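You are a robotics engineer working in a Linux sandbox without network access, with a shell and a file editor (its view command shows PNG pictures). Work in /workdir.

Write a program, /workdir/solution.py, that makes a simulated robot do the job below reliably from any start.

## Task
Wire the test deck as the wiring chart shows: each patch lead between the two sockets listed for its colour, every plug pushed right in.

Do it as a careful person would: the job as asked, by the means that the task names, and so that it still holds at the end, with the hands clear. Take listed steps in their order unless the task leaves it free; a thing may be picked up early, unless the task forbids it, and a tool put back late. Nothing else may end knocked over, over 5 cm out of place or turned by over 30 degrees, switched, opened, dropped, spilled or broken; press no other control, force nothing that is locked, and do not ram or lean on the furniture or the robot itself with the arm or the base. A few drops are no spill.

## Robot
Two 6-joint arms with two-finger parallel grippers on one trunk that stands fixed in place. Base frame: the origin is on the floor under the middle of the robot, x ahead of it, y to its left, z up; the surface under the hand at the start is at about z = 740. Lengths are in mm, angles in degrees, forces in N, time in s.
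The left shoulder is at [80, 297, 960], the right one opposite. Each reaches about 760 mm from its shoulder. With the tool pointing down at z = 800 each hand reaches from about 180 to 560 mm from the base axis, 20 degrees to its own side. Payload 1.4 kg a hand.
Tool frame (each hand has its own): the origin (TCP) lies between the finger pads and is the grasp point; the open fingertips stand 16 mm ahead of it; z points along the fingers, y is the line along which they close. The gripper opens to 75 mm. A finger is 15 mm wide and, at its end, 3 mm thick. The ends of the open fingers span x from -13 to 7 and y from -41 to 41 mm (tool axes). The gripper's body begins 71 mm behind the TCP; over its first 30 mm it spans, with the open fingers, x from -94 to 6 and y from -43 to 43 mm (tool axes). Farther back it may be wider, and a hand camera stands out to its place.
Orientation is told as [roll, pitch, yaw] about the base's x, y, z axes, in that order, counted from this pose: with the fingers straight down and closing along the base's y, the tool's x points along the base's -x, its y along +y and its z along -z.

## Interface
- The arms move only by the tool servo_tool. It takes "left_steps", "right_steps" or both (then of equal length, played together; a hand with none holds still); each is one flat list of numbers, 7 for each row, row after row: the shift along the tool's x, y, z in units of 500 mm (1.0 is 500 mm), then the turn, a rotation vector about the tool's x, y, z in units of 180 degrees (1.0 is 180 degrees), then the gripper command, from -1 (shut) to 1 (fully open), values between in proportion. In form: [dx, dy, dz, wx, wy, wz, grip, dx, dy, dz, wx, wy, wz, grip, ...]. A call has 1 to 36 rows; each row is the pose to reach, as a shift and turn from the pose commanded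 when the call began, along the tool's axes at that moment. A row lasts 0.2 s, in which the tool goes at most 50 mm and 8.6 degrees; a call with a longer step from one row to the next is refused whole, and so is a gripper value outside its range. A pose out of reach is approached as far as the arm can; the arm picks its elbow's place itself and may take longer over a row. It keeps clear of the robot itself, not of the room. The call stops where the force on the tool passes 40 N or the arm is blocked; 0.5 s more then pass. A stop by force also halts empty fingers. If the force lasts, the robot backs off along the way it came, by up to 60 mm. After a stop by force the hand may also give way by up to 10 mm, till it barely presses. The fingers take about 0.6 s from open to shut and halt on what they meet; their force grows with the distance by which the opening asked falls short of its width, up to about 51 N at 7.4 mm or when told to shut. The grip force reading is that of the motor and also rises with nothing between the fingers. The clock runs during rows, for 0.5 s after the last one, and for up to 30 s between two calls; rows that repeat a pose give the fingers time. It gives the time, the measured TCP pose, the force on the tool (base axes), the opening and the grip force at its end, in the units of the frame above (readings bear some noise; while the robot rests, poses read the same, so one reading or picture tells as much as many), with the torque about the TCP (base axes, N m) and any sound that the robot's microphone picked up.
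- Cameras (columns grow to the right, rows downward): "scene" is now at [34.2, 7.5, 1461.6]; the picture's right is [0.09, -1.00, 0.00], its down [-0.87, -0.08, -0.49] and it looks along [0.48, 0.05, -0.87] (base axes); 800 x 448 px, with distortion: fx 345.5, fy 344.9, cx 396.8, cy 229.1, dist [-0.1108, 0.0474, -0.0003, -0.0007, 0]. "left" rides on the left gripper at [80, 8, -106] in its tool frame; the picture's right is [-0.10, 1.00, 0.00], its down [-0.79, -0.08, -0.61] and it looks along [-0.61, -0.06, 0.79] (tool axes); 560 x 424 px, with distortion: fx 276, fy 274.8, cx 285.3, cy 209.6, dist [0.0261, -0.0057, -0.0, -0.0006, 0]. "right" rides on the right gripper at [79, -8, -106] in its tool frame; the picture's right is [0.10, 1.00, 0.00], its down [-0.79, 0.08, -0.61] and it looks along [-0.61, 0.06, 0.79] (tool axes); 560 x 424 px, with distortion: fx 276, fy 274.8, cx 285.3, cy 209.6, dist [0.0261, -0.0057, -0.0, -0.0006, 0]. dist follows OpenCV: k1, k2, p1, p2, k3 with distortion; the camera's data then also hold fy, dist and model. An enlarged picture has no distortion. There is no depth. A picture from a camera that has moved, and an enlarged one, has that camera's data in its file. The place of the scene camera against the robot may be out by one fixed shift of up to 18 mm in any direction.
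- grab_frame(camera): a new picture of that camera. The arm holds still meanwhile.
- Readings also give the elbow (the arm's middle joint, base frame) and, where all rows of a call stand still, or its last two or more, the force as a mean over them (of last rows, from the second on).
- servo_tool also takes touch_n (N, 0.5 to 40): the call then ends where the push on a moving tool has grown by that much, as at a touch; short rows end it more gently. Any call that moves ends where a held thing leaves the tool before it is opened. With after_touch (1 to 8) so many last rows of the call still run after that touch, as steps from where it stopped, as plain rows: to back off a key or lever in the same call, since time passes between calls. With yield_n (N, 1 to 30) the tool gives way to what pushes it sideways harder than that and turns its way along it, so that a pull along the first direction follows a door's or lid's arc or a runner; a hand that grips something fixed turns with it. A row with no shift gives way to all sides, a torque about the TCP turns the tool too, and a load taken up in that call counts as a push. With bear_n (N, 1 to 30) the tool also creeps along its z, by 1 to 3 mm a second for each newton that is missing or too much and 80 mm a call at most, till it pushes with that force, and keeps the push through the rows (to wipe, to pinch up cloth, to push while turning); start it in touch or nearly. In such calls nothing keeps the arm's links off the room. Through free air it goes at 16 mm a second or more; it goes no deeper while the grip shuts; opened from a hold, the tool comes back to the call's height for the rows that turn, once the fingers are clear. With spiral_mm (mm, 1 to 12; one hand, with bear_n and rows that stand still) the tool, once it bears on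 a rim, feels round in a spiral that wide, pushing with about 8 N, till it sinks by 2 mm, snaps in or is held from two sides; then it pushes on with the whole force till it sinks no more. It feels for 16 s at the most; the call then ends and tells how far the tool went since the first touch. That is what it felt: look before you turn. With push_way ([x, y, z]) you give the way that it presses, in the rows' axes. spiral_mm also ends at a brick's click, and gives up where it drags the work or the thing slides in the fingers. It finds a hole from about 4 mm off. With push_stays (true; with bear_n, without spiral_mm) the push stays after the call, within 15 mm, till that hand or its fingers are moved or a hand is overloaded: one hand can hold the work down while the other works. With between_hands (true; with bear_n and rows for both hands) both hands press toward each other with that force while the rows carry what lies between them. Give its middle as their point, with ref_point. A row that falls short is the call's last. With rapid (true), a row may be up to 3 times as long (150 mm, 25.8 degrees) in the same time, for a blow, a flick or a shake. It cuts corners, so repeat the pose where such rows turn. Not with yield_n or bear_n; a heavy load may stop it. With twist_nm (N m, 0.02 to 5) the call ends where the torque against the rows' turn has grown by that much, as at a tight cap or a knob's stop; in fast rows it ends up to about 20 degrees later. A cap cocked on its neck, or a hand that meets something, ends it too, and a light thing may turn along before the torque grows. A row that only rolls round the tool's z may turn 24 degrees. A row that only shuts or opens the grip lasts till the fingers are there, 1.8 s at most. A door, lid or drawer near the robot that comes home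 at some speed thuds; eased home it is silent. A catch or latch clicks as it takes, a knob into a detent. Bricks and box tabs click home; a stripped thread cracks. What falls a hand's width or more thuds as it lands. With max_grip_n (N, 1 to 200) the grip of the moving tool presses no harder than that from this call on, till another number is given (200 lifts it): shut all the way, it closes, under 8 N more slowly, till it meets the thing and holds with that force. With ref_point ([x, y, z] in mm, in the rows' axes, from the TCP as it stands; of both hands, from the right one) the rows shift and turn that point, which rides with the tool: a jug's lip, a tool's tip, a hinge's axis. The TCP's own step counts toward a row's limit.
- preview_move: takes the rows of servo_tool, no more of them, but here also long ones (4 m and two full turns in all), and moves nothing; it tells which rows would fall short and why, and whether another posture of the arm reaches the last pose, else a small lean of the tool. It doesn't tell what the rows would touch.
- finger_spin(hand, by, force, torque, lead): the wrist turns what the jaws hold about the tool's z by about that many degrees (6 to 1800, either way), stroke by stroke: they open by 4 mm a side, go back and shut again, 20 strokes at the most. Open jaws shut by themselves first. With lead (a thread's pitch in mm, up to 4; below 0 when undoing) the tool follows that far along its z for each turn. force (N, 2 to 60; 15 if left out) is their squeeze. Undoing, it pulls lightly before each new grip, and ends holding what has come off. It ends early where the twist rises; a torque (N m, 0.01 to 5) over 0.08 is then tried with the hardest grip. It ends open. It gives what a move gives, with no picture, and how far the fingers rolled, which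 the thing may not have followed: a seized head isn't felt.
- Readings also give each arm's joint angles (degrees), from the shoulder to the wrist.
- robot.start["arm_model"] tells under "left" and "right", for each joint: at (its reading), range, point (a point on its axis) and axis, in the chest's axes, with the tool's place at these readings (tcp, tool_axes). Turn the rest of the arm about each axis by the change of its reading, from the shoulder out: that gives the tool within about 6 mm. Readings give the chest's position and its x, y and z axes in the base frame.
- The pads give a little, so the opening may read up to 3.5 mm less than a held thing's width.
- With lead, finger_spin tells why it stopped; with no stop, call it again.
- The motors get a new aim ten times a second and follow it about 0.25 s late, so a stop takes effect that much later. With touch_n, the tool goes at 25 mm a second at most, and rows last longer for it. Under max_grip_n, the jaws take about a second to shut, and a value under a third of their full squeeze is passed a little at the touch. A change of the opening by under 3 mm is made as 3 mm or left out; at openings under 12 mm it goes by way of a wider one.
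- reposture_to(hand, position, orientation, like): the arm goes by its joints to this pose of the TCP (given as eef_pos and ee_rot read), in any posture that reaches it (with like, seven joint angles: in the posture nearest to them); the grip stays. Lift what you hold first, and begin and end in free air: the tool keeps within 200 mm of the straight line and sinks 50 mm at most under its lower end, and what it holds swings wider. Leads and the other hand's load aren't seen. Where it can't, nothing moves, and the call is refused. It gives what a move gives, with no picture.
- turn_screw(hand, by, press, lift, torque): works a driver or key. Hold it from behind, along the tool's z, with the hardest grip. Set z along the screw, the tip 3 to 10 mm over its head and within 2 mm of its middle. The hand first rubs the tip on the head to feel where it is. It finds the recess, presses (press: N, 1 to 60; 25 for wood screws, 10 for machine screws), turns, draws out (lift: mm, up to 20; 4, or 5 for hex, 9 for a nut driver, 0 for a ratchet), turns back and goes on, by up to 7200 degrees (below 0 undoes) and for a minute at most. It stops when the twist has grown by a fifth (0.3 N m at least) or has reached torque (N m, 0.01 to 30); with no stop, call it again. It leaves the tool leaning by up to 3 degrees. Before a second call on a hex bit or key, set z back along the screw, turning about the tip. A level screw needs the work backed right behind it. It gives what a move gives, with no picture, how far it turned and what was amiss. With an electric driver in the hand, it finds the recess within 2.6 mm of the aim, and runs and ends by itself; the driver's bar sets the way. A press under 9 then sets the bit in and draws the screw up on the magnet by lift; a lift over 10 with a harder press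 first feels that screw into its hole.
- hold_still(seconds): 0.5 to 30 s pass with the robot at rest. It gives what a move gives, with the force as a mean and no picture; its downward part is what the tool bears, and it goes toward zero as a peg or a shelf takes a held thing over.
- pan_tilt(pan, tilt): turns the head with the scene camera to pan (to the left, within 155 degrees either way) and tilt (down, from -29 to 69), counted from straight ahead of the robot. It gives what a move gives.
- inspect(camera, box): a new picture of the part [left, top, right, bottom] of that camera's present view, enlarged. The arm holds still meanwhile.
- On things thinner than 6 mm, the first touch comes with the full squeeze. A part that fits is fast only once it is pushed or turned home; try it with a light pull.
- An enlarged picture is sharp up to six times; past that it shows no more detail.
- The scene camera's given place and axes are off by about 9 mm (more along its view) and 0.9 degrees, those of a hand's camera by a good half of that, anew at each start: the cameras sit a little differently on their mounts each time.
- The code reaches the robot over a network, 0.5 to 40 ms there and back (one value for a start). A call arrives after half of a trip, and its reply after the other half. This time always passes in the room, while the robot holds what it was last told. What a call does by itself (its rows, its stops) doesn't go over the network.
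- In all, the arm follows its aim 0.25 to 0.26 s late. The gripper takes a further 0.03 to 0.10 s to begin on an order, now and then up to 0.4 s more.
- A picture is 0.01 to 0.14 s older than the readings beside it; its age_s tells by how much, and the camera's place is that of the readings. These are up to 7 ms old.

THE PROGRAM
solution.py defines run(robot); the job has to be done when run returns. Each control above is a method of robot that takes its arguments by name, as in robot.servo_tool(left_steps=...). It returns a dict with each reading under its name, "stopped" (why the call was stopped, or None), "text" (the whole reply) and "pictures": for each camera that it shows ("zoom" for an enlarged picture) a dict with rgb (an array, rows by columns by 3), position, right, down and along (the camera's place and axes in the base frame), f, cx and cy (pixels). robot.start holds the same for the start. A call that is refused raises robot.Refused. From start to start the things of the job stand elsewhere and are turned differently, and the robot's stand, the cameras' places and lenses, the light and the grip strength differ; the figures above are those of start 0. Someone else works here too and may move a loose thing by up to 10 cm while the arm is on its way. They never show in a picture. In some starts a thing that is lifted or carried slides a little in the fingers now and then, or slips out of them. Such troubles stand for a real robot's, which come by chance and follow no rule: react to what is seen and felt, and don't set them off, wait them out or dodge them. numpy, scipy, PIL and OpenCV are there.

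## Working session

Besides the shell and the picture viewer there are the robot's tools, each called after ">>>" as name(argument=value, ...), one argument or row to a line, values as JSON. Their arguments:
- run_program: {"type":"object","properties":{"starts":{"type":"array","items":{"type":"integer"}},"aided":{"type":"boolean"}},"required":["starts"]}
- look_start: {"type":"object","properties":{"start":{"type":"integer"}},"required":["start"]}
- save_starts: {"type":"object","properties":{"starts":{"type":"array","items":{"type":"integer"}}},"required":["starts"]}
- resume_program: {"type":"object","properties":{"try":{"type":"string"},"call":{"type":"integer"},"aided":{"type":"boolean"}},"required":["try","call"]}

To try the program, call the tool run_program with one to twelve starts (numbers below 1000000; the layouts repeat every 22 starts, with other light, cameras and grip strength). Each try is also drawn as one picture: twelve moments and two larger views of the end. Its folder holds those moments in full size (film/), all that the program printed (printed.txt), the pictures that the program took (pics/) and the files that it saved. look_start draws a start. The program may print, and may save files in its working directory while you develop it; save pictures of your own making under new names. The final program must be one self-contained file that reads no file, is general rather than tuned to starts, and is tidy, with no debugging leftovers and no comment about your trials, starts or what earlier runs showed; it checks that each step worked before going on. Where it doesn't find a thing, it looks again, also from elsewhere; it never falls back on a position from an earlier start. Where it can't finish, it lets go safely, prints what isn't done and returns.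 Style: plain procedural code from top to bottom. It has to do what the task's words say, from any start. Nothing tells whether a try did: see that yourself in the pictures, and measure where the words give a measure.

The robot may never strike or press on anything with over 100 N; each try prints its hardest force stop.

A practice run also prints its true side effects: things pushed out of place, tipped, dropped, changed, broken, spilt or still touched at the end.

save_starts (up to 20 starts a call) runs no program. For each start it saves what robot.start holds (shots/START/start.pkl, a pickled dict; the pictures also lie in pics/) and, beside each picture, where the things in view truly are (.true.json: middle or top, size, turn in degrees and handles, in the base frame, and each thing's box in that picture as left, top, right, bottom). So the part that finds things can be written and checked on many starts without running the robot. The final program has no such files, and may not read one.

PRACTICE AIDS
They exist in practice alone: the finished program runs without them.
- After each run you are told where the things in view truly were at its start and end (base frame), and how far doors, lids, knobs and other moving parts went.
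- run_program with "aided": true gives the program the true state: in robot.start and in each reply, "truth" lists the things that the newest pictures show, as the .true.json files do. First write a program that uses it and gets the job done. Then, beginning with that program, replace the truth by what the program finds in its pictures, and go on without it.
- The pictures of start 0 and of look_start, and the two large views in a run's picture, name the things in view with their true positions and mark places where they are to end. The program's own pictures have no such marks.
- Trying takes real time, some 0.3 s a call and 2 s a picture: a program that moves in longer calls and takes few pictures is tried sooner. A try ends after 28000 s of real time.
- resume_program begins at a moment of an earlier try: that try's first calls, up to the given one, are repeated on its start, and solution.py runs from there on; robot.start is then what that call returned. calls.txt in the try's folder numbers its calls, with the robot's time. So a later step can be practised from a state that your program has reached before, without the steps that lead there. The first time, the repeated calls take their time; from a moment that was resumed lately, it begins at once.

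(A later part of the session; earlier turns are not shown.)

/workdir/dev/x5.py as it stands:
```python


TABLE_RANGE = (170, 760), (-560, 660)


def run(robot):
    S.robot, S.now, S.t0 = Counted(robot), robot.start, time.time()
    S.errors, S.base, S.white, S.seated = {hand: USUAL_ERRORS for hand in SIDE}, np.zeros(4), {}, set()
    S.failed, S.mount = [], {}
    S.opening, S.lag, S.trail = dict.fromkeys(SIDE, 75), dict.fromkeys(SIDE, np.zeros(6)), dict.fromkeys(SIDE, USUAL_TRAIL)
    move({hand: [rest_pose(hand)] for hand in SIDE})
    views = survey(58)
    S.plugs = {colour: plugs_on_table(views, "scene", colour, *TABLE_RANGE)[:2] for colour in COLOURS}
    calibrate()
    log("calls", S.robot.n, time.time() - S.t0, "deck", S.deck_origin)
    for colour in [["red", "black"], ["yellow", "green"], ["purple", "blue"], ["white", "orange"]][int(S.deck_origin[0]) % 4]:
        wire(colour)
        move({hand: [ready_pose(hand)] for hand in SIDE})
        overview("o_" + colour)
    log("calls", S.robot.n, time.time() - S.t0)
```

View /workdir/dev/v.png

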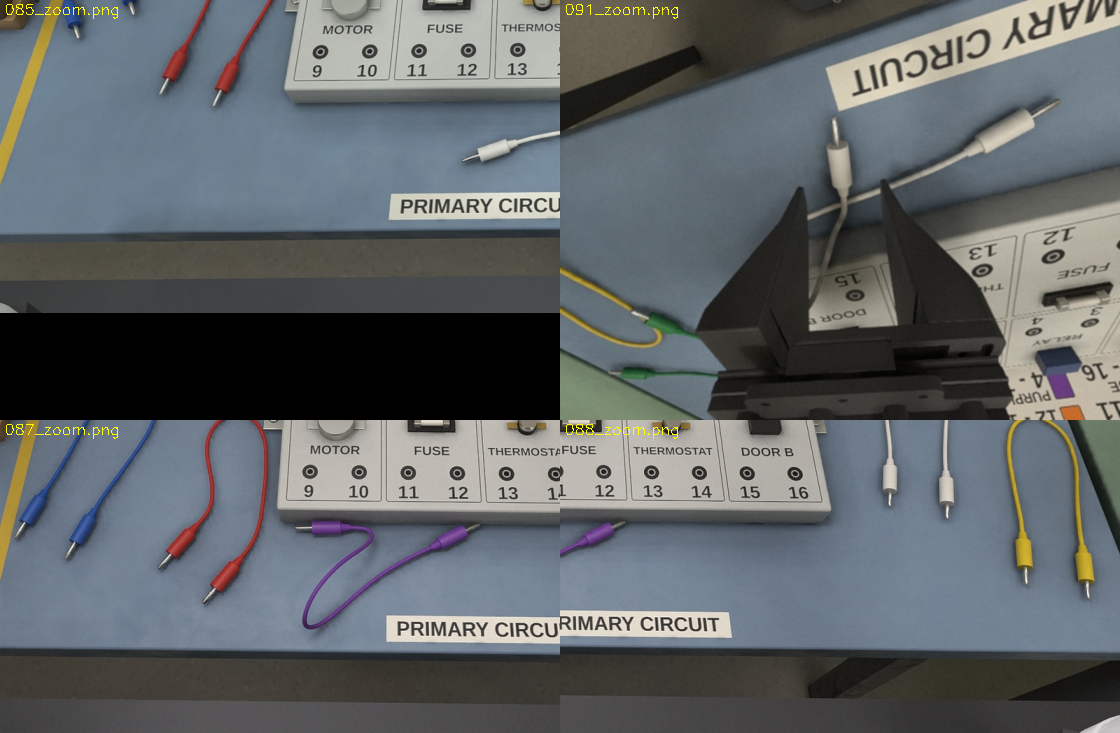

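```bash
cd /workdir; ls; ls dev; wc -l dev/p_*.py dev/x5.py; cat dev/mk.sh; cat dev/lg.sh
```

```text
dev
pics
runs
shots
solution.py
start0
geo.py
kin.py
left_full.png
left_raw.png
left_tips.png
lg.sh
lib0.py
m0.png
m1.png
m2.png
m22.png
m24.png
m3.png
mk.sh
mont.py
montage.py
o.png
p_arm.py
p_base.py
p_chart.py
p_dbg.py
p_deck.py
p_held.py
p_plugs.py
p_pnp.py
p_setup.py
p_work.py
pnp.pkl
right_tips.png
scene.png
t1.py
t10.py
t11.py
t12.py
t13.py
t14.py
t15.py
t16.py
t2.py
t3.py
t4.py
t5.py
t6.py
t7.py
t8.py
t9.py
v.png
x1.py
x2.py
x3.py
x4.py
x5.py
x6.py
  169 dev/p_arm.py
  137 dev/p_base.py
   93 dev/p_chart.py
   68 dev/p_dbg.py
   76 dev/p_deck.py
   89 dev/p_held.py
   77 dev/p_plugs.py
   54 dev/p_pnp.py
  119 dev/p_setup.py
  347 dev/p_work.py
   20 dev/x5.py
 1249 total
#!/bin/bash
cd /workdir; f=""; for n in base deck chart plugs arm setup held work "$@"; do if [ -f dev/p_$n.py ]; then f="$f dev/p_$n.py"; else f="$f dev/$n.py"; fi; done
cat $f > solution.py; python3 -c "import ast;ast.parse(open('solution.py').read())"; wc -l solution.py
#!/bin/bash
# compact log: dev/lg.sh RUN [from] [count] [extra exclude]
grep -vE "^   plugs|^chart|^fit|^ \[|^   grip|^   eased|^   open|${4:-XXX}" runs/$1/log.txt | sed -E 's/([0-9]\.[0-9])[0-9]+ /\1 /g; s/stopped in row.*hand\): //; s/; the commanded.*//; s/  +/ /g; s/\[ /[/g' | cut -c1-120 | awk '/^ edge/{printf "%s",$0; next}{printf "\n%s",$0}END{print ""}' | tail -n +${2:-1} | head -${3:-60}
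```

```bash
cd /workdir/dev; cat p_base.py p_arm.py p_setup.py
```

```text
"""Wires the test deck with the patch leads as the wiring chart shows.

The plugs lie flat and have to go in upright. So each lead is laid out in front of the deck, a plug is gripped
across its body, the other hand's fingers turn it in that grip till it points down, and it is pushed home.
Lengths are in mm and angles in degrees. A pose is a position and a matrix whose columns are the tool's axes.
"""
from contextlib import suppress
from functools import lru_cache
from itertools import product
from types import SimpleNamespace

import cv2
import numpy as np
from scipy.ndimage import map_coordinates
from scipy.optimize import least_squares, linear_sum_assignment
from scipy.spatial.transform import Rotation

SIDE = {"left": 1, "right": -1}
OTHER = {"left": "right", "right": "left"}
UP = np.array([0.0, 0.0, 1.0])
FINGERS_DOWN = np.diag([-1.0, 1.0, -1.0])
JOINT_LOW = np.array([-145, -85, 25, -85, 5, -115])
JOINT_HIGH = np.array([170, 115, 172, 85, 175, 115])

# The deck's frame has its origin on the top between the two rows of sockets, x to the rear and y to the left.
TABLE_Z, DECK_Z = 740.0, 772.0
DECK_FRONT, DECK_REAR, DECK_HALF = -87.0, 124.0, 180.0
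SOCKETS = np.array([[50.0 if n < 8 else -50.0, (3.5 - n % 8) * 44, 0] for n in range(16)])

# A plug's measures from the middle of its body.
BODY_RADIUS, BODY_END, PIN_RADIUS, PIN_END = 6.0, 13.0, 2.0, 29.0
PIN_LENGTH = PIN_END - BODY_END

S = SimpleNamespace()


# ---------------------------------------------------------------- geometry

def turn(axis, degrees):
    c, s = np.cos(np.radians(degrees)), np.sin(np.radians(degrees))
    rows = {"x": [[1, 0, 0], [0, c, -s], [0, s, c]], "y": [[c, 0, s], [0, 1, 0], [-s, 0, c]], "z": [[c, -s, 0], [s, c, 0], [0, 0, 1]]}
    return np.array(rows[axis])


def spin(vector):
    return cv2.Rodrigues(np.radians(vector))[0]


def spin_between(start, end):
    """The rotation vector, in the start's axes, that leads from one set of axes to another."""
    return Rotation.from_matrix(start.T @ end).as_rotvec(degrees=True)


def facing(heading, lean=0.0, roll=0.0):
    """Tool axes with the fingers down, then tipped ahead by lean; the camera looks toward heading."""
    return turn("z", heading) @ turn("y", -lean) @ turn("x", roll) @ FINGERS_DOWN


def bearing(vector):
    return np.degrees(np.arctan2(vector[1], vector[0]))


def length(vector):
    return np.linalg.norm(vector, axis=-1)


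def ramp(value, low, high):
    return np.clip((value - low) / (high - low), 0, 1)


def on_deck(points):
    return S.deck_origin + np.asarray(points) @ S.deck_axes.T


def in_deck(points):
    return (points - S.deck_origin) @ S.deck_axes


# ---------------------------------------------------------------- pictures

def as_view(picture):
    axes = np.column_stack([picture["right"], picture["down"], picture["along"]])
    return {"rgb": picture["rgb"], "at": np.array(picture["position"], float), "axes": axes,
            "f": picture["f"], "centre": np.array([picture["cx"], picture["cy"]])}


def project(view, points):
    d = (points - view["at"]) @ view["axes"]
    return view["centre"] + view["f"] * d[..., :2] / np.maximum(d[..., 2:], 1.0)


def onto_level(view, pixels, z):
    xy = (pixels - view["centre"]) / view["f"]
    rays = np.concatenate([xy, np.ones_like(xy[..., :1])], -1) @ view["axes"].T
    return view["at"] + rays * (z - view["at"][2]) / rays[..., 2:]


def level_grid(x_range, y_range, z, step=1.0):
    """Points of a level plane, laid out as the robot sees them: x falls with the rows and y with the columns."""
    x, y = np.meshgrid(np.arange(x_range[1], x_range[0], -step), np.arange(y_range[1], y_range[0], -step), indexing="ij")
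    return np.dstack([x, y, np.full_like(x, z)])


def sample(views, grid):
    """The colours that the views show at the grid's points, and which of the points they show."""
    picture = np.zeros(grid.shape[:2] + (3,), np.float32)
    best = np.zeros(grid.shape[:2], np.float32)
    for view in views:
        u, v = np.moveaxis(project(view, grid).astype(np.float32), -1, 0)
        height, width = view["rgb"].shape[:2]
        inside = np.minimum(np.minimum(u, width - 1 - u), np.minimum(v, height - 1 - v))
        better = inside > best
        picture[better] = cv2.remap(view["rgb"], u, v, cv2.INTER_LINEAR)[better]
        best[better] = inside[better]
    return picture, best > 0


def grey(picture):
    return np.log(picture.astype(np.float32).mean(2) + 12)


def peaks(score, count, apart):
    score, found = score.astype(np.float32), []
    for _ in range(count):
        _, value, _, (col, row) = cv2.minMaxLoc(score)
        found.append((row, col, value))
        cv2.circle(score, (col, row), apart, -1e6, -1)
    return found


def summit(score):
    """The place of a score's peak, to a fraction of a pixel, and its height; 0 if it lies on the border."""
    row, col, value = peaks(score, 1, 1)[0]
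    if not (0 < row < score.shape[0] - 1 and 0 < col < score.shape[1] - 1):
        return np.zeros(2), 0
    lines = score[row - 1:row + 2, col], score[row, col - 1:col + 2]
    return np.array([row, col]) + [(a - c) / (2 * (a - 2 * b + c) - 1e-9) for a, b, c in lines], value


# ---------------------------------------------------------------- the arms

# An arm's errors: 6 joint offsets, 6 sags under the hand's weight, and its camera's shift and turn on the mount.
USUAL_ERRORS = np.array([0] * 6 + [0, 0.2, 0.2, 0.9, 0.35, 0] + [0] * 6)
ERROR_SPREAD = np.array([1.5] * 6 + [0.01, 0.3, 0.3, 0.3, 0.3, 0.1] + [6] * 3 + [0.6] * 3)
# Friction makes each joint trail its command by about this angle, in the way that it last turned.
USUAL_TRAIL = np.array([0.3, 0.7, 0.55, 0.4, 0.45, 0.35])
# Points of the gripper's outside, with the camera; below its shoulders the robot keeps them ahead of BODY_FRONT.
GRIPPER = np.array([[x, side * y, z] for side in (-1, 1) for x, y, z in [
    (7, 16, 16), (-6, 16, 16), (7, 20, 0), (-20, 20, 0), (7, 26, -20), (-36, 26, -20), (-60, 34, -50), (7, 45, -71), (-45, 45, -71),
    (-94, 45, -71), (-94, 45, -101), (-90, 45, -170), (100, 30, -85), (60, 30, -85), (100, 30, -125)]])
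BODY_FRONT = 158


class Setback(Exception):
    """A step didn't work; the message tells what."""


def chain(hand, joints):
    """The tool's pose at these joint angles, and the lever of the hand's weight about each joint."""
    side = SIDE[hand]
    links = [([60, 300 * side, 960], "z", -side, 0), ([20, 0, 0], "y", 1, 0), ([0, 0, 264], "y", 1, 90),
             ([245, 0, 60], "y", 1, 90), ([0, 0, -74], "x", side, 90), ([0, 0, 0], "z", side, 0)]
    point, axes, points, hinges = np.zeros(3), np.eye(3), [], []
    for (link, axis, sense, zero), angle in zip(links, joints):
        point = point + axes @ link
        points.append(point)
        hinges.append(sense * axes[:, "xyz".index(axis)])
        axes = axes @ turn(axis, sense * (angle - zero))
    arms, hinges = point + axes @ [-4, 0, -56] - points, np.array(hinges)
    return point + axes @ [-44, 0, -166.3], axes @ FINGERS_DOWN, (arms[:, 0] * hinges[:, 1] - arms[:, 1] * hinges[:, 0]) / 200


def joints_for(hand, position, axes):
    """The joint angles for a pose, or None if it is out of reach."""
    side, forearm = SIDE[hand], np.hypot(245, 60)
    wrist = position + axes @ [-44, 0, -166.3] - [60, 300 * side, 960]
    m = turn("z", -bearing(wrist)) @ axes @ FINGERS_DOWN
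    pitch = np.arctan2(m[0, 2], m[2, 2])
    out, up = length(wrist[:2]) - 20 + 74 * np.sin(pitch), wrist[2] + 74 * np.cos(pitch)
    span = np.hypot(out, up)
    if not 20 < span < 264 + forearm:
        return None
    shoulder = np.pi / 2 - np.arctan2(up, out) - np.arccos((264 ** 2 + span ** 2 - forearm ** 2) / (2 * 264 * span))
    elbow = np.pi - np.arccos((264 ** 2 + forearm ** 2 - span ** 2) / (2 * 264 * forearm)) + np.arctan2(60, 245)
    return np.degrees([-side * np.radians(bearing(wrist)), shoulder, elbow, pitch + np.pi - shoulder - elbow,
                       np.pi / 2 - side * np.arcsin(np.clip(m[1, 2], -1, 1)), side * np.arctan2(m[1, 0], m[1, 1])])


def true_pose(hand, joints, errors, base):
    position, axes, _ = chain(hand, joints + errors[:6] + errors[6:12] * chain(hand, joints)[2])
    return turn("z", base[3]) @ (position - [400, 0, 0]) + [400, 0, 0] + base[:3], turn("z", base[3]) @ axes


def read_joints(hand, position, axes):
    """What the joints read when the tool truly has this pose, or None if it is out of reach."""
    back, errors = turn("z", -S.base[3]), S.errors[hand]
    joints = joints_for(hand, back @ (position - [400, 0, 0] - S.base[:3]) + [400, 0, 0], back @ axes)
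    return None if joints is None else joints - errors[:6] - errors[6:12] * chain(hand, joints)[2]


def room(hand, position, axes):
    """How far the nearest joint stays from its limit in this pose, or the gripper from the robot's body."""
    joints = read_joints(hand, position, axes)
    if joints is None:
        return -90
    x, y, z = (position - S.base[:3] + GRIPPER @ axes.T).T
    return min((joints - JOINT_LOW).min(), (JOINT_HIGH - joints).min(), np.max([x - BODY_FRONT, abs(y) - 500, z - 910], 0).min())


def joints_now(hand):
    return np.delete(S.now[hand + "_joint angles"], 2)


def pose(hand):
    return true_pose(hand, joints_now(hand), S.errors[hand], S.base)


def outward(hand, point):
    return bearing(point - [60, 300 * SIDE[hand], 0])


def play(rows, **options):
    """Sends rows of (shift, turn) for each hand, with the grip that it has been given."""
    steps = {hand + "_steps": [float(x) for shift, angle in own for x in (*shift / 500, *angle / 180, S.opening[hand] / 37.5 - 1)]
             for hand, own in rows.items()}
    S.now = S.robot.servo_tool(**steps, **options)
    trace(rows, options)  #DBG


def stay(hand, count, **options):
    play({hand: [(np.zeros(3), np.zeros(3))] * count}, **options)


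def set_grip(hand, opening, **options):
    S.opening[hand] = opening
    stay(hand, 3, **options)


def track_for(hand, waypoints, pace):
    """Poses to command, at most pace mm apart, that lead the trailing joints through the waypoints; and the last joint angles."""
    def near(a, b, step):
        return length(a[0] - b[0]) < step and np.trace(a[1].T @ b[1]) > 1 + 2 * np.cos(np.radians(8.3))

    joints = joints_now(hand)
    track = [chain(hand, joints + S.lag[hand])[:2]]
    for goal in waypoints:
        target = read_joints(hand, *goal)
        if target is None:
            raise Setback(f"the {hand} hand can't reach {goal[0].round()}")
        S.lag[hand] = np.clip(S.lag[hand] + 8 * (target - joints), -S.trail[hand], S.trail[hand])
        for count in range(2, 400):
            leg = [chain(hand, between + S.lag[hand])[:2] for between in np.linspace(joints, target, count)]
            if all(near(a, b, pace) for a, b in zip(leg, leg[1:])):
                break
        track, joints = track + (leg[1:] if near(track[-1], leg[1], 49) else leg), target
    return track, joints


def move(paths, pace=45):
    """Leads each of the hands through its list of poses."""
    before = dict(S.lag)
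    tracks = {hand: track_for(hand, waypoints, pace) for hand, waypoints in paths.items()}
    count = max(len(track) for track, _ in tracks.values()) + 1
    for first in range(0, count - 1, 36):
        rows = {}
        for hand, (track, _) in tracks.items():
            (origin, start), *rest = (track + track[-1:] * count)[first:min(first + 37, count)]
            rows[hand] = [(start.T @ (position - origin), spin_between(start, axes)) for position, axes in rest]
        play(rows)
        if S.now["stopped"]:
            raise Setback("a move was stopped")
    for hand, (_, target) in tracks.items():
        if length(pose(hand)[0] - paths[hand][-1][0]) > 35:
            raise Setback(f"the {hand} hand was held up")
        miss, trail = np.clip(target - joints_now(hand), -0.6, 0.6), S.trail[hand]
        S.trail[hand] = np.clip(trail + 0.06 * miss * (S.lag[hand] - before[hand]) / trail, USUAL_TRAIL / 2, USUAL_TRAIL * 2.5)
        S.lag[hand] = np.clip(S.lag[hand] + miss, -trail, trail)
        tracelog("      miss", pose(hand)[0] - paths[hand][-1][0], (S.trail[hand] * 100).round())  #DBG


def settle(hand, position, axes, within=1.0):
    """Nudges the soft arm till it rests at the pose."""
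    for _ in range(4):
        here, now = pose(hand)
        if length(here - position) < within and length(spin_between(now, axes)) < 1.5:
            break
        move({hand: [(position, axes)]}, 20)


def placed(view, position, axes, mount):
    """The view, which is given in the tool's frame, for a tool at this pose and a camera this far off its mount."""
    return {**view, "at": position + axes @ (view["at"] + mount[:3]), "axes": axes @ spin(mount[3:]) @ view["axes"]}


def tool_view(hand, box):
    """A new picture of the hand's camera, with the camera's nominal pose in the tool's frame."""
    reply = S.robot.inspect(camera=hand, box=box)
    S.truth = reply.get("truth")  #DBG
    view = as_view(reply["pictures"]["zoom"])
    position, axes, _ = chain(hand, joints_now(hand))
    S.mount[hand] = {"at": axes.T @ (view["at"] - position), "axes": axes.T @ view["axes"]}
    return {**view, **S.mount[hand]}


def look(hand, box=(0, 0, 560, 424)):
    return placed(tool_view(hand, list(box)), *pose(hand), S.errors[hand][12:])


# ---------------------------------------------------------------- getting to know the place

def rest_pose(hand):
    return np.array([150, 600 * SIDE[hand], 1010]), facing(60 * SIDE[hand])


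def scene_views(points, across, down):
    """Enlarged pictures of the scene camera that cover the points, in tiles."""
    camera, reach = as_view(S.scene), S.scene["dist"]
    xy = (project(camera, np.array(points, float)) - camera["centre"]) / camera["f"]
    square = (xy ** 2).sum(1, keepdims=True)
    pixels = camera["centre"] + camera["f"] * xy * (1 + reach[0] * square + reach[1] * square ** 2)
    size = np.ptp(pixels, axis=0) / [across, down]
    half = np.maximum(size / 2 + 5, (size[::-1] / 2 + 5) * [800 / 448, 448 / 800])
    views = []
    for tile in np.ndindex(across, down):
        middle = np.clip(pixels.min(0) + size * np.add(tile, 0.5), half, [800, 448] - half)
        reply = S.robot.inspect(camera="scene", box=[int(x) for x in (*middle - half, *middle + half)])
        views.append({**as_view(reply["pictures"]["zoom"]), **S.scene_pose})
    return views


def table_views():
    return scene_views([[x, y, TABLE_Z] for x in (160, 800) for y in (-560, 0, 640)], 3, 3)


def survey(tilt):
    """Finds the deck and reads the chart with the scene camera; returns its views of the table, or None."""
    S.now = S.robot.pan_tilt(pan=0, tilt=tilt)
    S.scene, S.scene_pose = S.robot.grab_frame(camera="scene")["pictures"]["scene"], {}
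    views = table_views()
    deck = find_deck(views)
    if deck is None:
        return None
    S.deck_origin, S.deck_axes = deck
    close = scene_views(on_deck([[x, y, 0] for x in (-100, 136) for y in (-200, 200)]), 1, 1)[0]
    close = register(close, socket_pattern(np.min([length(PRINT_GRID - socket) for socket in SOCKETS], 0)), SOCKETS, (7, 3), (20, 3))
    if close is None:
        return None
    S.scene_pose = {"at": close["at"], "axes": close["axes"]}
    views = [{**view, **S.scene_pose} for view in views]
    picture = sample([close], on_deck(PRINT_GRID))[0]
    S.deck_print, S.white["scene"] = grey(picture), np.median(picture[60:-60, 60:-60].reshape(-1, 3), 0)
    chart = read_chart(views)
    if chart is None:
        return None
    S.wiring, S.chart_corners = chart
    return views


def fingertips(views):
    """The pixels of the open fingers' tips, in pictures of one hand's camera with different things behind them."""
    light = np.max([view["rgb"].max(2) for view in views], 0).astype(np.float32)
    tips = []
    for side in (-1, 1):
        left, top = project(views[0], np.array([6, 39 * side, 16])).astype(int) - 36
        window = cv2.resize(light[top:top + 90, left:left + 72], None, fx=4, fy=4, interpolation=cv2.INTER_CUBIC)
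        _, parts, boxes, _ = cv2.connectedComponentsWithStats((window < np.mean(np.percentile(window, (2, 85)))).astype(np.uint8))
        rows, cols = np.nonzero(parts == 1 + boxes[1:, 4].argmax())
        tips.append([left + (cols[rows < rows.min() + 8].mean() - 1.5) / 4, top + (rows.min() - 2) / 4])
    return np.array(tips)


def fit_errors(sightings, tips):
    """Finds the arms' errors, and the base's against the deck, that explain where the hands' cameras were seen to be."""
    def split(x):
        return {"left": x[:18], "right": x[18:36]}, x[36:]

    def misses(x):
        errors, base = split(x)
        parts = [(errors[hand] - USUAL_ERRORS) / ERROR_SPREAD for hand in SIDE] + [base / [15, 15, 1.5, 1]]
        for hand, joints, nominal, seen in sightings:
            view = placed(nominal, *true_pose(hand, joints, errors[hand], base), errors[hand][12:])
            off = view["at"] - seen["at"] + 140 * (view["axes"][:, 2] - seen["axes"][:, 2])
            parts += [off / 0.7, np.degrees(cv2.Rodrigues(view["axes"].T @ seen["axes"])[0].ravel()) / 0.2]
        for hand, (nominal, pixels) in tips.items():
            view = placed(nominal, np.zeros(3), np.eye(3), errors[hand][12:])
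            parts.append((project(view, np.array([[6, -39, 16], [6, 39, 16]])) - pixels).ravel() / 0.4)
        return np.concatenate(parts)

    fit = least_squares(misses, np.concatenate([S.errors["left"], S.errors["right"], S.base]), loss="soft_l1", f_scale=2, max_nfev=12)
    S.errors, S.base = split(fit.x)
    if tips: log("fit", len(sightings), abs(fit.fun[40:]).max(), fit.fun[40:].std(), fit.fun[-8:], "\n", S.errors["left"], "\n", S.errors["right"], S.base)  #DBG


def calibrate():
    """Shows each hand's camera the deck in several postures to learn where the hands truly are; tells whether that worked."""
    sightings, tips = [], {}
    for hand, side in SIDE.items():
        anchor = np.array([S.deck_origin[0] - 90, side * max(side * S.deck_origin[1] + 70, 40), 0])
        views, colours = [], []
        for x, y, z, heading, lean, roll in [(0, 20, 920, -25, 5, 0), (-10, 40, 870, -60, 0, 0), (30, -60, 900, 20, 20, 0), (30, -20, 900, -20, 20, 25),
                                             (40, 30, 835, -10, 22, 0), (110, -10, 840, -35, 25, 0), (20, -50, 880, -25, 50, 0),
                                             (20, 0, 900, -20, 20, -25), (-30, 70, 950, -30, 0, 0), (70, 20, 960, -30, 30, 0)]:
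            goal = anchor + [x, y * side, z], facing(heading * side, lean, roll * side)
            if room(hand, *goal) < 4:
                continue
            with suppress(Setback):
                move({hand: [goal]})
            views.append(tool_view(hand, [0, 0, 560, 424]))
            guess = placed(views[-1], *pose(hand), S.errors[hand][12:])
            seen = register(guess, S.deck_print, MARKS, (12, 6, 3) if colours else (55, 12, 6, 3), (20, 8))
            0 and log("  sight", hand, None if seen is None else (seen["matched"], seen["at"] - guess["at"]))  #DBG
            if seen is not None and seen["matched"] >= (15 if colours else 24):
                sightings.append((hand, joints_now(hand), views[-1], seen))
                picture, shown = sample([seen], on_deck(level_grid((-80, 110), (-170, 170), 0, 3)))
                light = picture[shown]
                colours.append(np.median(light[light.sum(1) > np.median(light.sum(1))], 0))
                if len(colours) in (1, 3):
                    fit_errors(sightings, {})
        move({hand: [rest_pose(hand)]})
        if len(colours) < 4:
            return False
        S.white[hand], tips[hand] = np.median(colours, 0), (views[0], fingertips(views))
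        0 and log("white", (np.array(colours) / S.white[hand]).round(2).tolist())  #DBG
    fit_errors(sightings, tips)
    return True
```

```bash
cd /workdir/dev; cat p_work.py x5.py p_dbg.py
```

```text
# ---------------------------------------------------------------- picking up and laying out

STRIP = DECK_FRONT - 50
PICK_OPENING = 24
GRIP_POINT = np.array([0.5, 0, 10])


def ready_pose(hand):
    return np.array([330, 390 * SIDE[hand], 980]), facing(0)


def clearance(position, axes):
    """How far the gripper keeps from the deck, with what stands on it, and from the chart."""
    points = position + GRIPPER @ axes.T
    x, y, z = in_deck(points).T
    box = np.max([DECK_FRONT - x, x - DECK_REAR, abs(y) - DECK_HALF, z], 0)
    fittings = np.max([-58 - x, x - 115, abs(y) - 170, z - 38], 0)
    return min(box.min(), fittings.min(), -behind_chart(points).max())


def grasp_pose(plug, lean, backward):
    axes = facing(plug.way + (0 if backward else 180), lean)
    return plug.at - axes @ (GRIP_POINT + [(0 if backward else 1.5) + max(lean - 12, 0) / 8, 0, abs(lean) / 12]), axes


def grasp_cost(hand, plug, lean, backward):
    position, axes = grasp_pose(plug, lean, backward)
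    spare = min(room(hand, position, axes), room(hand, position - 70 * axes[:, 2], axes))
    return max(8 - spare, 0) + 3 * max(10 - clearance(position, axes), 0) if spare > 2 else np.inf


def plan_pick(plugs, takers):
    """The best way to take one of the plugs. Directly means upright, with the pin toward the camera, by one of the takers."""
    plans = []
    for plug, hand, lean, backward in product(plugs, SIDE, (-12, 0, 12, 24, 36), (False, True)):
        direct = hand in takers and lean <= 12 and not backward
        failed = sum(length(plug.at - old.plug.at) < 15 and hand == old.hand and (1 + (lean == old.lean)) for old in S.failed)
        cost = (grasp_cost(hand, plug, lean, backward) + 40 * (not direct) + 0.4 * abs(lean) + 10 * backward + 60 * plug.crowd
                + 0.2 * max(-SIDE[hand] * plug.at[1] - 20, 0) + 15 * failed)
        plans.append(SimpleNamespace(plug=plug, hand=hand, lean=lean, backward=backward, direct=direct, cost=cost))
    plan = min(plans, key=lambda plan: plan.cost, default=None)
    if plan is None or plan.cost > 130:
        raise Setback("no plug of it lies where a hand can take it")
    return plan


def above(hand, point, heading=None):
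    """A pose at the point, or as near to it as the hand gets, with the fingers as upright as they can be."""
    point = np.array(point, float)
    for _ in range(40):
        out = outward(hand, point)
        for lean in range(0, 51, 10):
            axes = turn("z", out) @ turn("y", -lean) @ facing(0 if heading is None else np.clip((heading - out + 180) % 360 - 180, -100, 100))
            if room(hand, point, axes) > 6:
                return point, axes
        point += 10 * np.sign(330 - length(point[:2] - [60, 300 * SIDE[hand]])) * turn("z", out)[:, 0]
    raise Setback(f"the {hand} hand can't get near {point.round()}")


def holds(hand):
    return S.opening[hand] == 0 and 9 < S.now[hand + "_opening"] < 12.5


def check_hold(hand):
    if not holds(hand):
        raise Setback("its plug slipped out")


def pick(plan, colour):
    """Takes the planned plug, looking at it twice on the way down."""
    hand, plug = plan.hand, plan.plug
    S.opening[hand] = 40
    position, axes = grasp_pose(plug, plan.lean, plan.backward)
    path = [above(hand, [*(position - 70 * axes[:, 2])[:2], 900], bearing(-axes[:, 0])), (position - 70 * axes[:, 2], axes)]
    move({hand: path, OTHER[hand]: [ready_pose(OTHER[hand])]})
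    for within, step, height in ((90, 1.0, 32), (55, 0.5, 16)):
        seen = plugs_on_table([look(hand)], hand, colour, *(plug.at[:2, None] + [-within, within]), step)
        seen = [p for p in seen if length(p.at - plug.at) < within / 3 and np.cos(np.radians(p.way - plug.way)) > 0.8]
        if not seen:
            raise Setback("its plug wasn't where it had been seen")
        plug = seen[0]
        position, axes = grasp_pose(plug, plan.lean, plan.backward)
        S.opening[hand] = PICK_OPENING if height < 20 else 40
        move({hand: [(position - height * axes[:, 2], axes)]}, 20)
    settle(hand, position - 16 * axes[:, 2], axes, 2)
    move({hand: [(position - UP, axes)]}, 10)
    log("   down", axes.T @ (pose(hand)[0] - position))  #DBG
    set_grip(hand, 0, max_grip_n=200)
    log("   grip", S.now[hand + "_opening"], S.now[hand + "_gripper_force"])  #DBG
    if not holds(hand):
        raise Setback("the fingers didn't close on its plug")
    move({hand: [(position + 40 * UP, axes)]}, 20)


def lay_out(hand, across, side):
    """Lifts the held plug till the other one hangs free, and lays that one in front of the deck with its pin toward a side."""
    start, own = pose(hand)[0], SIDE[hand]
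    heading = bearing(S.deck_axes[:, 0]) - 90 * own
    path = [above(hand, [*start[:2], 900], bearing(-pose(hand)[1][:, 0])), above(hand, [*start[:2], 1090])]
    if abs(in_deck(start)[1]) > DECK_HALF and in_deck(start)[0] > DECK_FRONT:
        path.append(above(hand, on_deck([STRIP, np.sign(in_deck(start)[1]) * (DECK_HALF + 100), 1090 - DECK_Z])))
    for ahead, z in ((-50, 1090), (-20, 1020), (60, 910)):
        path.append(above(hand, on_deck([STRIP - 8, across + 45 * own - side * ahead, z - DECK_Z]), heading))
    move({hand: path}, 25)
    check_hold(hand)


def put_down(hand, backward, taker, across):
    """Lays the held plug in front of the deck, where and as the taker can best take it, and lifts the hand clear."""
    def cost(plug):
        return grasp_cost(hand, plug, 0, backward) + grasp_cost(taker, plug, 0, False) + 0.1 * abs(in_deck(plug.at)[1] - across)

    plug = min((SimpleNamespace(at=on_deck([STRIP, place, TABLE_Z + BODY_RADIUS - DECK_Z]), way=way)
                for place in range(-140, 141, 20) for way in range(75, 286, 15)), key=cost)
    position, axes = grasp_pose(plug, 0, backward)
    move({hand: [above(hand, [*position[:2], 880], bearing(-axes[:, 0])), (position + 50 * UP, axes), (position + 8 * UP, axes)]}, 25)
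    set_grip(hand, PICK_OPENING)
    move({hand: [(position + 60 * UP, axes), above(hand, [*position[:2], 900], bearing(-axes[:, 0]))]}, 30)


# ---------------------------------------------------------------- turning the plug upright

def helper_axes(holder):
    """The other hand's axes for pushing the pin with the straight edge of its shut fingers, and a point of that edge."""
    side = SIDE[holder]
    return pose(holder)[1] @ FINGERS_DOWN @ facing(75 * side, 72) @ turn("z", -90 * side), np.array([6.5, 3.5 * side, 3])


def helper_pose(holder, edge):
    """The other hand's pose that puts its fingers' edge at this place from the holder's pivot."""
    (position, axes), (own, point) = pose(holder), helper_axes(holder)
    return position + axes @ (PIVOT + edge) - own @ point, own


def edge_place(holder):
    """Where the edge of the other hand's fingers crosses the held plug's plane, from the holder's pivot."""
    (position, axes), (other, own) = pose(holder), pose(OTHER[holder])
    edge, along = axes.T @ (other + own @ helper_axes(holder)[1] - position) - PIVOT, axes.T @ own @ [0, -0.25 * SIDE[holder], 1]
    return edge - along * edge[1] / along[1]


def meeting_pose(holder, near):
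    """A pose close to the given point at which the other hand gets to the held plug without nearing the trunk."""
    side = SIDE[holder]
    out = np.clip(side * near[1], -60, 240)
    share = np.clip(out / 180, 0, 1)
    return np.array([340, out * side, 900]), facing((30 * share - 20) * side, -13, (45 * share - 45) * side)


def turn_upright(holder, near):
    """Turns the held plug in a light grip, with the other hand's fingers, till its pin points nearly along the fingers."""
    helper = OTHER[holder]
    move({holder: [meeting_pose(holder, near)]}, 30)
    check_hold(holder)
    S.opening[helper] = 0
    other, own = helper_pose(holder, [30, 0, -14])
    move({helper: [(other - 55 * own[:, 2], own)]})
    plug, shift = see_from_side(holder)
    start = helper_pose(holder, turn("y", plug[3]) @ [plug[0] + 11, 0, plug[2] + 21] - shift)
    move({helper: [start]}, 25)
    settle(helper, *start, 2.5)
    set_grip(holder, 0, max_grip_n=S.light)
    edge = edge_place(holder) + shift
    for count in range(10):
        if plug[3] < 24:
            break
        step = min(0.8 * (plug[3] - 14), 25) + 20 * (count == 0)
        goal = turn("y", -step) @ edge * (plug[2] + 21) / length(edge)
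        move({helper: [helper_pose(holder, goal - shift)]}, 6)
        plug, shift = see_from_side(holder)
        edge = edge_place(holder) + shift
        log("     edge", (turn("y", -plug[3]) @ edge - [plug[0], 0, plug[2]])[::2], "F", length(np.array(S.now[helper + "_contact_force"])), S.now[holder + "_opening"], S.now[holder + "_gripper_force"])  #DBG
    set_grip(holder, 0, max_grip_n=200)
    move({helper: [helper_pose(holder, edge - shift + [22, 0, -6])]}, 20)
    other, own = helper_pose(holder, edge - shift + [18, 0, -4])
    move({helper: [(other - 55 * own[:, 2], own)]})
    plug, _ = see_from_side(holder)
    move({helper: [ready_pose(helper)]})
    check_hold(holder)
    if not -8 < plug[3] < 32:
        raise Setback("its plug couldn't be turned upright")
    return plug


# ---------------------------------------------------------------- plugging in

USUAL_HOLD = np.array([0, 0, 2, 18, 0])


def pin_tip(plug):
    front, way = plug_axes(plug)
    return front + PIN_LENGTH * way


def socket_pose(plug, heading, top, gap):
    """The tool's pose that has the held plug upright with its pin's tip this far over the socket's top."""
    axes = facing(heading, plug[3])
    axes = spin(np.degrees(np.cross(axes @ plug_axes(plug)[1], -UP))) @ axes
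    return top + gap * UP - axes @ pin_tip(plug), axes


def socket_heading(hand, plug, socket):
    """The best heading for the hand at a socket, and how far its joints then stay from their limits."""
    top, options = on_deck(SOCKETS[socket]), []
    for heading in range(-70, 71, 10):
        spare = min(room(hand, *socket_pose(plug, heading, top, gap)) for gap in (-PIN_LENGTH, 50))
        options.append((min(spare, 14) - 0.08 * abs(heading - outward(hand, top) / 2), heading, spare))
    return max(options)[1:]


def socket_seen(hand, socket):
    """Where the socket's top lies by the hand's camera, in the terms of the arm's own readings."""
    guess = look(hand)
    seen = register(guess, S.deck_print, MARKS, (12, 5, 3), (8, 3))
    if seen is None:
        raise Setback("the hand's camera couldn't make out the deck")
    top = guess["at"] + guess["axes"] @ seen["axes"].T @ (on_deck(SOCKETS[socket]) - seen["at"])
    log("   socket", seen["matched"], top - on_deck(SOCKETS[socket]), spin_between(guess["axes"], seen["axes"]))  #DBG
    dump("deck_%04d_%s" % (S.robot.n, S.colour), {**seen, "rgb": cv2.imencode(".jpg", seen["rgb"], [1, 97])[1], "socket": socket, "deck": (S.deck_origin, S.deck_axes)})  #DBG
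    return top


def tip_offset(hand, plug, top):
    position, axes = pose(hand)
    return position + axes @ pin_tip(plug) - top


def push_home(hand, plug, top):
    """Pushes the pin, which stands in the socket or on its rim, home with the least force that does it; tells whether it snapped in."""
    way, snapped = [float(x) for x in plug_axes(plug)[1]], False
    if tip_offset(hand, plug, top)[2] > -4:
        stay(hand, 3, bear_n=9, spiral_mm=3, push_way=way)
        log("   spiral", tip_offset(hand, plug, top), S.now[hand + "_contact_force"], S.now["stopped"])  #DBG
    for force in (14, 20, 25, 30):
        offset = tip_offset(hand, plug, top)
        if snapped or offset[2] > -4 or length(offset[:2]) > 8:
            break
        stay(hand, 10, bear_n=force, push_way=way)
        snapped = "snap" in S.now.get("heard", "")
        log("   push", force, tip_offset(hand, plug, top), S.now[hand + "_contact_force"], S.now.get("heard"))  #DBG
    stay(hand, 12, bear_n=2, push_way=way)
    log("   eased", tip_offset(hand, plug, top), S.now[hand + "_contact_force"])  #DBG
    return snapped


def insert(hand, plug, socket, low):
    """Puts the held plug into the socket; low keeps it down on the way there, which spares the cord's length."""
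    heading, top = socket_heading(hand, plug, socket)[0], on_deck(SOCKETS[socket])
    move({hand: [socket_pose(plug, heading, top - 55 * S.deck_axes[:, 0], 48) if low else socket_pose(plug, heading, top, 85)]}, 30)
    for _ in range(2):
        move({hand: [socket_pose(plug, heading, top, 22)]}, 20)
        check_hold(hand)
        top, plug = socket_seen(hand, socket), see_from_behind(hand, plug)
        move({hand: [socket_pose(plug, heading, top, 6)]}, 15)
        settle(hand, *socket_pose(plug, heading, top, 4))
        log("   aim", tip_offset(hand, plug, top))  #DBG
        move({hand: [socket_pose(plug, heading, top, -13)]}, 5)
        log("   in", tip_offset(hand, plug, top), S.now[hand + "_contact_force"])  #DBG
        held_snap(hand, "in")  #DBG
        if push_home(hand, plug, top):
            break
    else:
        move({hand: [socket_pose(plug, heading, top, 60)]}, 15)
        raise Setback(f"its plug didn't go home in socket {socket + 1}")
    S.seated.add(socket)
    set_grip(hand, PICK_OPENING)
    log("   open", tip_offset(hand, plug, top), S.now[hand + "_contact_force"])  #DBG
    position, axes = pose(hand)
    move({hand: [(position + 25 * UP, axes), (position + 70 * UP + 30 * axes[:, 0], axes), above(hand, position + 130 * UP + 50 * axes[:, 0], heading)]}, 30)


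# ---------------------------------------------------------------- the job

def loose_plugs(colour):
    """The lead's plugs that lie on the table: sought in front of the deck first, then everywhere."""
    move({hand: [ready_pose(hand)] for hand in SIDE})
    front = on_deck([[x, y, TABLE_Z - DECK_Z] for x in (-250, 0) for y in (-330, 330)])
    plugs = plugs_on_table(scene_views(front, 2, 1), "scene", colour, *np.percentile(front[:, :2], (0, 100), 0).T)
    if not plugs:
        move({hand: [rest_pose(hand)] for hand in SIDE})
        plugs = plugs_on_table(table_views(), "scene", colour, *TABLE_RANGE)
        move({hand: [ready_pose(hand)] for hand in SIDE})
    return plugs[:2]


def hands_for(socket):
    """The hands that reach a socket well, the nearer one first."""
    across = on_deck(SOCKETS[socket])[1]
    near = "left" if across > 0 else "right"
    return [near] + [OTHER[near]] * bool(abs(across) < 70 and socket_heading(OTHER[near], USUAL_HOLD, socket)[1] > 9)


def next_step(colour, sockets):
    """Takes a loose plug of the lead and plugs it into the first of its free sockets, or brings it within better reach."""
    plugs = S.plugs.pop(colour, None) or loose_plugs(colour)
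    if not plugs:
        raise Setback("no loose plug of it was found")
    socket = sockets[0]
    plan = plan_pick(plugs, hands_for(socket))
    hand, across = plan.hand, SOCKETS[socket][1]
    wanted = hand if hand in hands_for(socket) else OTHER[hand]
    log(colour, socket + 1, "t=%d" % S.now["time_s"], "#%d" % S.robot.n, wanted, plan.hand, plan.lean, plan.backward, "cost", plan.cost, in_deck(plan.plug.at), plan.plug.way)  #DBG
    S.failed.append(plan)
    pick(plan, colour)
    S.failed.pop()
    if len(sockets) == 2:
        if hand != wanted:
            across = in_deck(np.array([S.deck_origin[0] + STRIP, 0, DECK_Z]))[1]
        side = SIDE[hands_for(sockets[1])[0] if plan.direct else wanted]
        lay_out(hand, np.clip(across + (60 if hand == wanted else 20) * side, -105, 105), side)
    if not plan.direct:
        put_down(hand, plan.backward, wanted, across - 50 * SIDE[wanted])
        return
    anchor = socket if len(sockets) == 2 else next(n for n in S.wiring[colour] if n != socket)
    held = turn_upright(hand, on_deck([STRIP, SOCKETS[anchor][1], 0]))
    insert(hand, held, socket, len(sockets) == 2 and SOCKETS[socket][0] > 0)


def let_go():
    """After a setback: lays down what a hand still holds, and takes both hands up and aside."""
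    for hand in SIDE:
        position, axes = pose(hand)
        if position[2] < 900:
            S.opening[hand] = 0 if holds(hand) else max(S.opening[hand], PICK_OPENING)
            move({hand: [(position + 30 * UP, axes), above(hand, [*position[:2], 900], bearing(-axes[:, 0]))]}, 25)
    for hand in sorted(SIDE, key=holds):
        if holds(hand):
            put_down(hand, False, hand, in_deck(pose(hand)[0])[1])
        move({hand: [ready_pose(hand)]})


def wire(colour):
    for _ in range(6):
        sockets = sorted(set(S.wiring[colour]) - S.seated, key=lambda n: (SOCKETS[n][0], abs(SOCKETS[n][1])))
        if not sockets:
            return
        S.colour = colour  #DBG
        S.light = 2 + len(sockets) % 2  #DBG
        save_state("st_%s_%d" % (colour, S.robot.n))  #DBG
        try:
            next_step(colour, sockets)
        except Setback as setback:
            log("SETBACK", colour, setback)  #DBG
            with suppress(Setback):
                let_go()


TABLE_RANGE = (170, 760), (-560, 660)


def run(robot):
    S.robot, S.now, S.t0 = Counted(robot), robot.start, time.time()
    S.errors, S.base, S.white, S.seated = {hand: USUAL_ERRORS for hand in SIDE}, np.zeros(4), {}, set()
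    S.failed, S.mount = [], {}
    S.opening, S.lag, S.trail = dict.fromkeys(SIDE, 75), dict.fromkeys(SIDE, np.zeros(6)), dict.fromkeys(SIDE, USUAL_TRAIL)
    move({hand: [rest_pose(hand)] for hand in SIDE})
    views = survey(58)
    S.plugs = {colour: plugs_on_table(views, "scene", colour, *TABLE_RANGE)[:2] for colour in COLOURS}
    calibrate()
    log("calls", S.robot.n, time.time() - S.t0, "deck", S.deck_origin)
    for colour in [["red", "black"], ["yellow", "green"], ["purple", "blue"], ["white", "orange"]][int(S.deck_origin[0]) % 4]:
        wire(colour)
        move({hand: [ready_pose(hand)] for hand in SIDE})
        overview("o_" + colour)
    log("calls", S.robot.n, time.time() - S.t0)


import pickle, time, sys
np.set_printoptions(precision=1, suppress=True, linewidth=250)
LOG = []
def log(*a):
    line = " ".join("%.2f" % x if isinstance(x, (float, np.floating)) else str(x) for x in a).replace("np.float64", "").replace("np.int64", "").replace("array", "")
    with open("log.txt", "a") as f: f.write(line + "\n")
def tracelog(*a):
    with open("trace.txt", "a") as f: f.write(" ".join(str(x) for x in a) + "\n")
def trace(rows, options):
    r = S.now
    with open("rows.pkl", "ab") as f: pickle.dump((S.robot.n, rows, options, {k: v for k, v in r.items() if k not in ("pictures", "truth")}), f)
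    with open("trace.txt", "a") as f:
        for h in rows:
            p, R = pose(h)
            f.write("#%d t%.1f r%.0f %s n%d %s p%s e%s F%s op%.1f gf%.0f %s %s %s\n" % (S.robot.n, r["time_s"], time.time() - S.t0, h[0], len(rows[h]), sys._getframe(3).f_code.co_name, p, Rotation.from_matrix(R @ FINGERS_DOWN).as_euler("xyz", degrees=True),
                    np.array(r[h + "_contact_force"]), r[h + "_opening"], r[h + "_gripper_force"], {k: v for k, v in options.items() if k != "push_way"} or "", (r["stopped"] or "")[:110], (r.get("heard") or "") + "".join(" SHORT " + l[-90:] for l in r["text"].split("\n") if "out of reach" in l)))
class Counted:
    def __init__(s, robot, n=0): s.robot, s.n, s.start, s.Refused = robot, n, robot.start, robot.Refused
    def __getattr__(s, name):
        def call(**kw):
            s.n += 1
            return getattr(s.robot, name)(**kw)
        return call
def dump(name, thing):
    pickle.dump(thing, open("%s.pkl" % name, "wb"))
def save_state(name):
    dump(name, {**{k: v for k, v in vars(S).items() if k not in ("robot", "now")}, "n": S.robot.n})
def load_state(robot, path):
    d = pickle.load(open(path, "rb")); vars(S).update(d); S.robot = Counted(robot, d["n"]); S.now = robot.start; S.t0 = time.time()
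def true_plugs(colour):
    """truth in my world frame: (body middle, pin direction)"""
    out = []
    for t in getattr(S, "truth", None) or []:
        if t["name"] == colour + " banana plug":
            a, b = np.radians(t.get("yaw", 0) - 90), np.radians(t.get("tilt", 0))
            d = np.array([np.cos(a) * np.sin(b), np.sin(a) * np.sin(b), -np.cos(b)])
            Rb = turn("z", S.base[3])
            out.append((Rb @ (np.array(t["centre"]) - 4 * d - [400, 0, 0]) + [400, 0, 0] + S.base[:3], Rb @ d))
    return out
def held_truth(hand, colour):
    p, R = pose(hand)
    return [(R.T @ (c - p), np.degrees(np.arccos((R.T @ d)[2]))) for c, d in true_plugs(colour) if length(c - p) < 40]
def held_log(hand, views, angle, held, sides=()):
    log("   held prior", angle, "->", held.angle, "centre", held.tip - 29 * held.way, "x", S.fit[0], "score", S.fit[1], "truth", held_truth(hand, S.colour))
    name = "held_%03d_%s" % (S.robot.n, S.colour)
    dump(name, dict(views=[placed(v, np.zeros(3), np.eye(3), S.errors[hand][12:]) for v in views], prior=angle, truth=held_truth(hand, S.colour), sides=sides, hand=hand))
    for n, v in enumerate(sides): cv2.imwrite(name.replace("held", "side%d" % n) + ".jpg", v["rgb"][:, :, ::-1])
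    im = views[1]["rgb"][:, :, ::-1].copy()
    for p in S.fit[2]: cv2.circle(im, tuple(int(round(v)) for v in p), 1, (0, 255, 0), -1)
    cv2.imwrite(name + ".jpg", im)
def held_snap(hand, tag):
    v = tool_view(hand, [200, 92, 380, 227])
    name = "%s_%03d_%s" % (tag, S.robot.n, S.colour)
    dump(name, placed(v, np.zeros(3), np.eye(3), S.errors[hand][12:]))
    cv2.imwrite(name + ".jpg", v["rgb"][:, :, ::-1])
def overview(name):
    v = scene_views(on_deck([[x, y, 0] for x in (-200, 150) for y in (-300, 300)]), 1, 1)[0]
    cv2.imwrite(name + ".jpg", v["rgb"][:, :, ::-1])
def fit_log(tag, view, count, *a):
    log("   " + tag, "#%d" % S.robot.n, *a)
    name = "%s_%04d_%s" % (tag, S.robot.n, S.colour)
    if SAVE: dump(name, {**view, "rgb": cv2.imencode(".jpg", view["rgb"], [1, 97])[1]})
    im = view["rgb"][:, :, ::-1].copy()
    for p in np.vstack(S.dots[-count:]): cv2.circle(im, tuple(int(round(v)) for v in p), 2, (0, 255, 0), -1)
    cv2.imwrite(name + ".jpg", im)
SAVE = True
```

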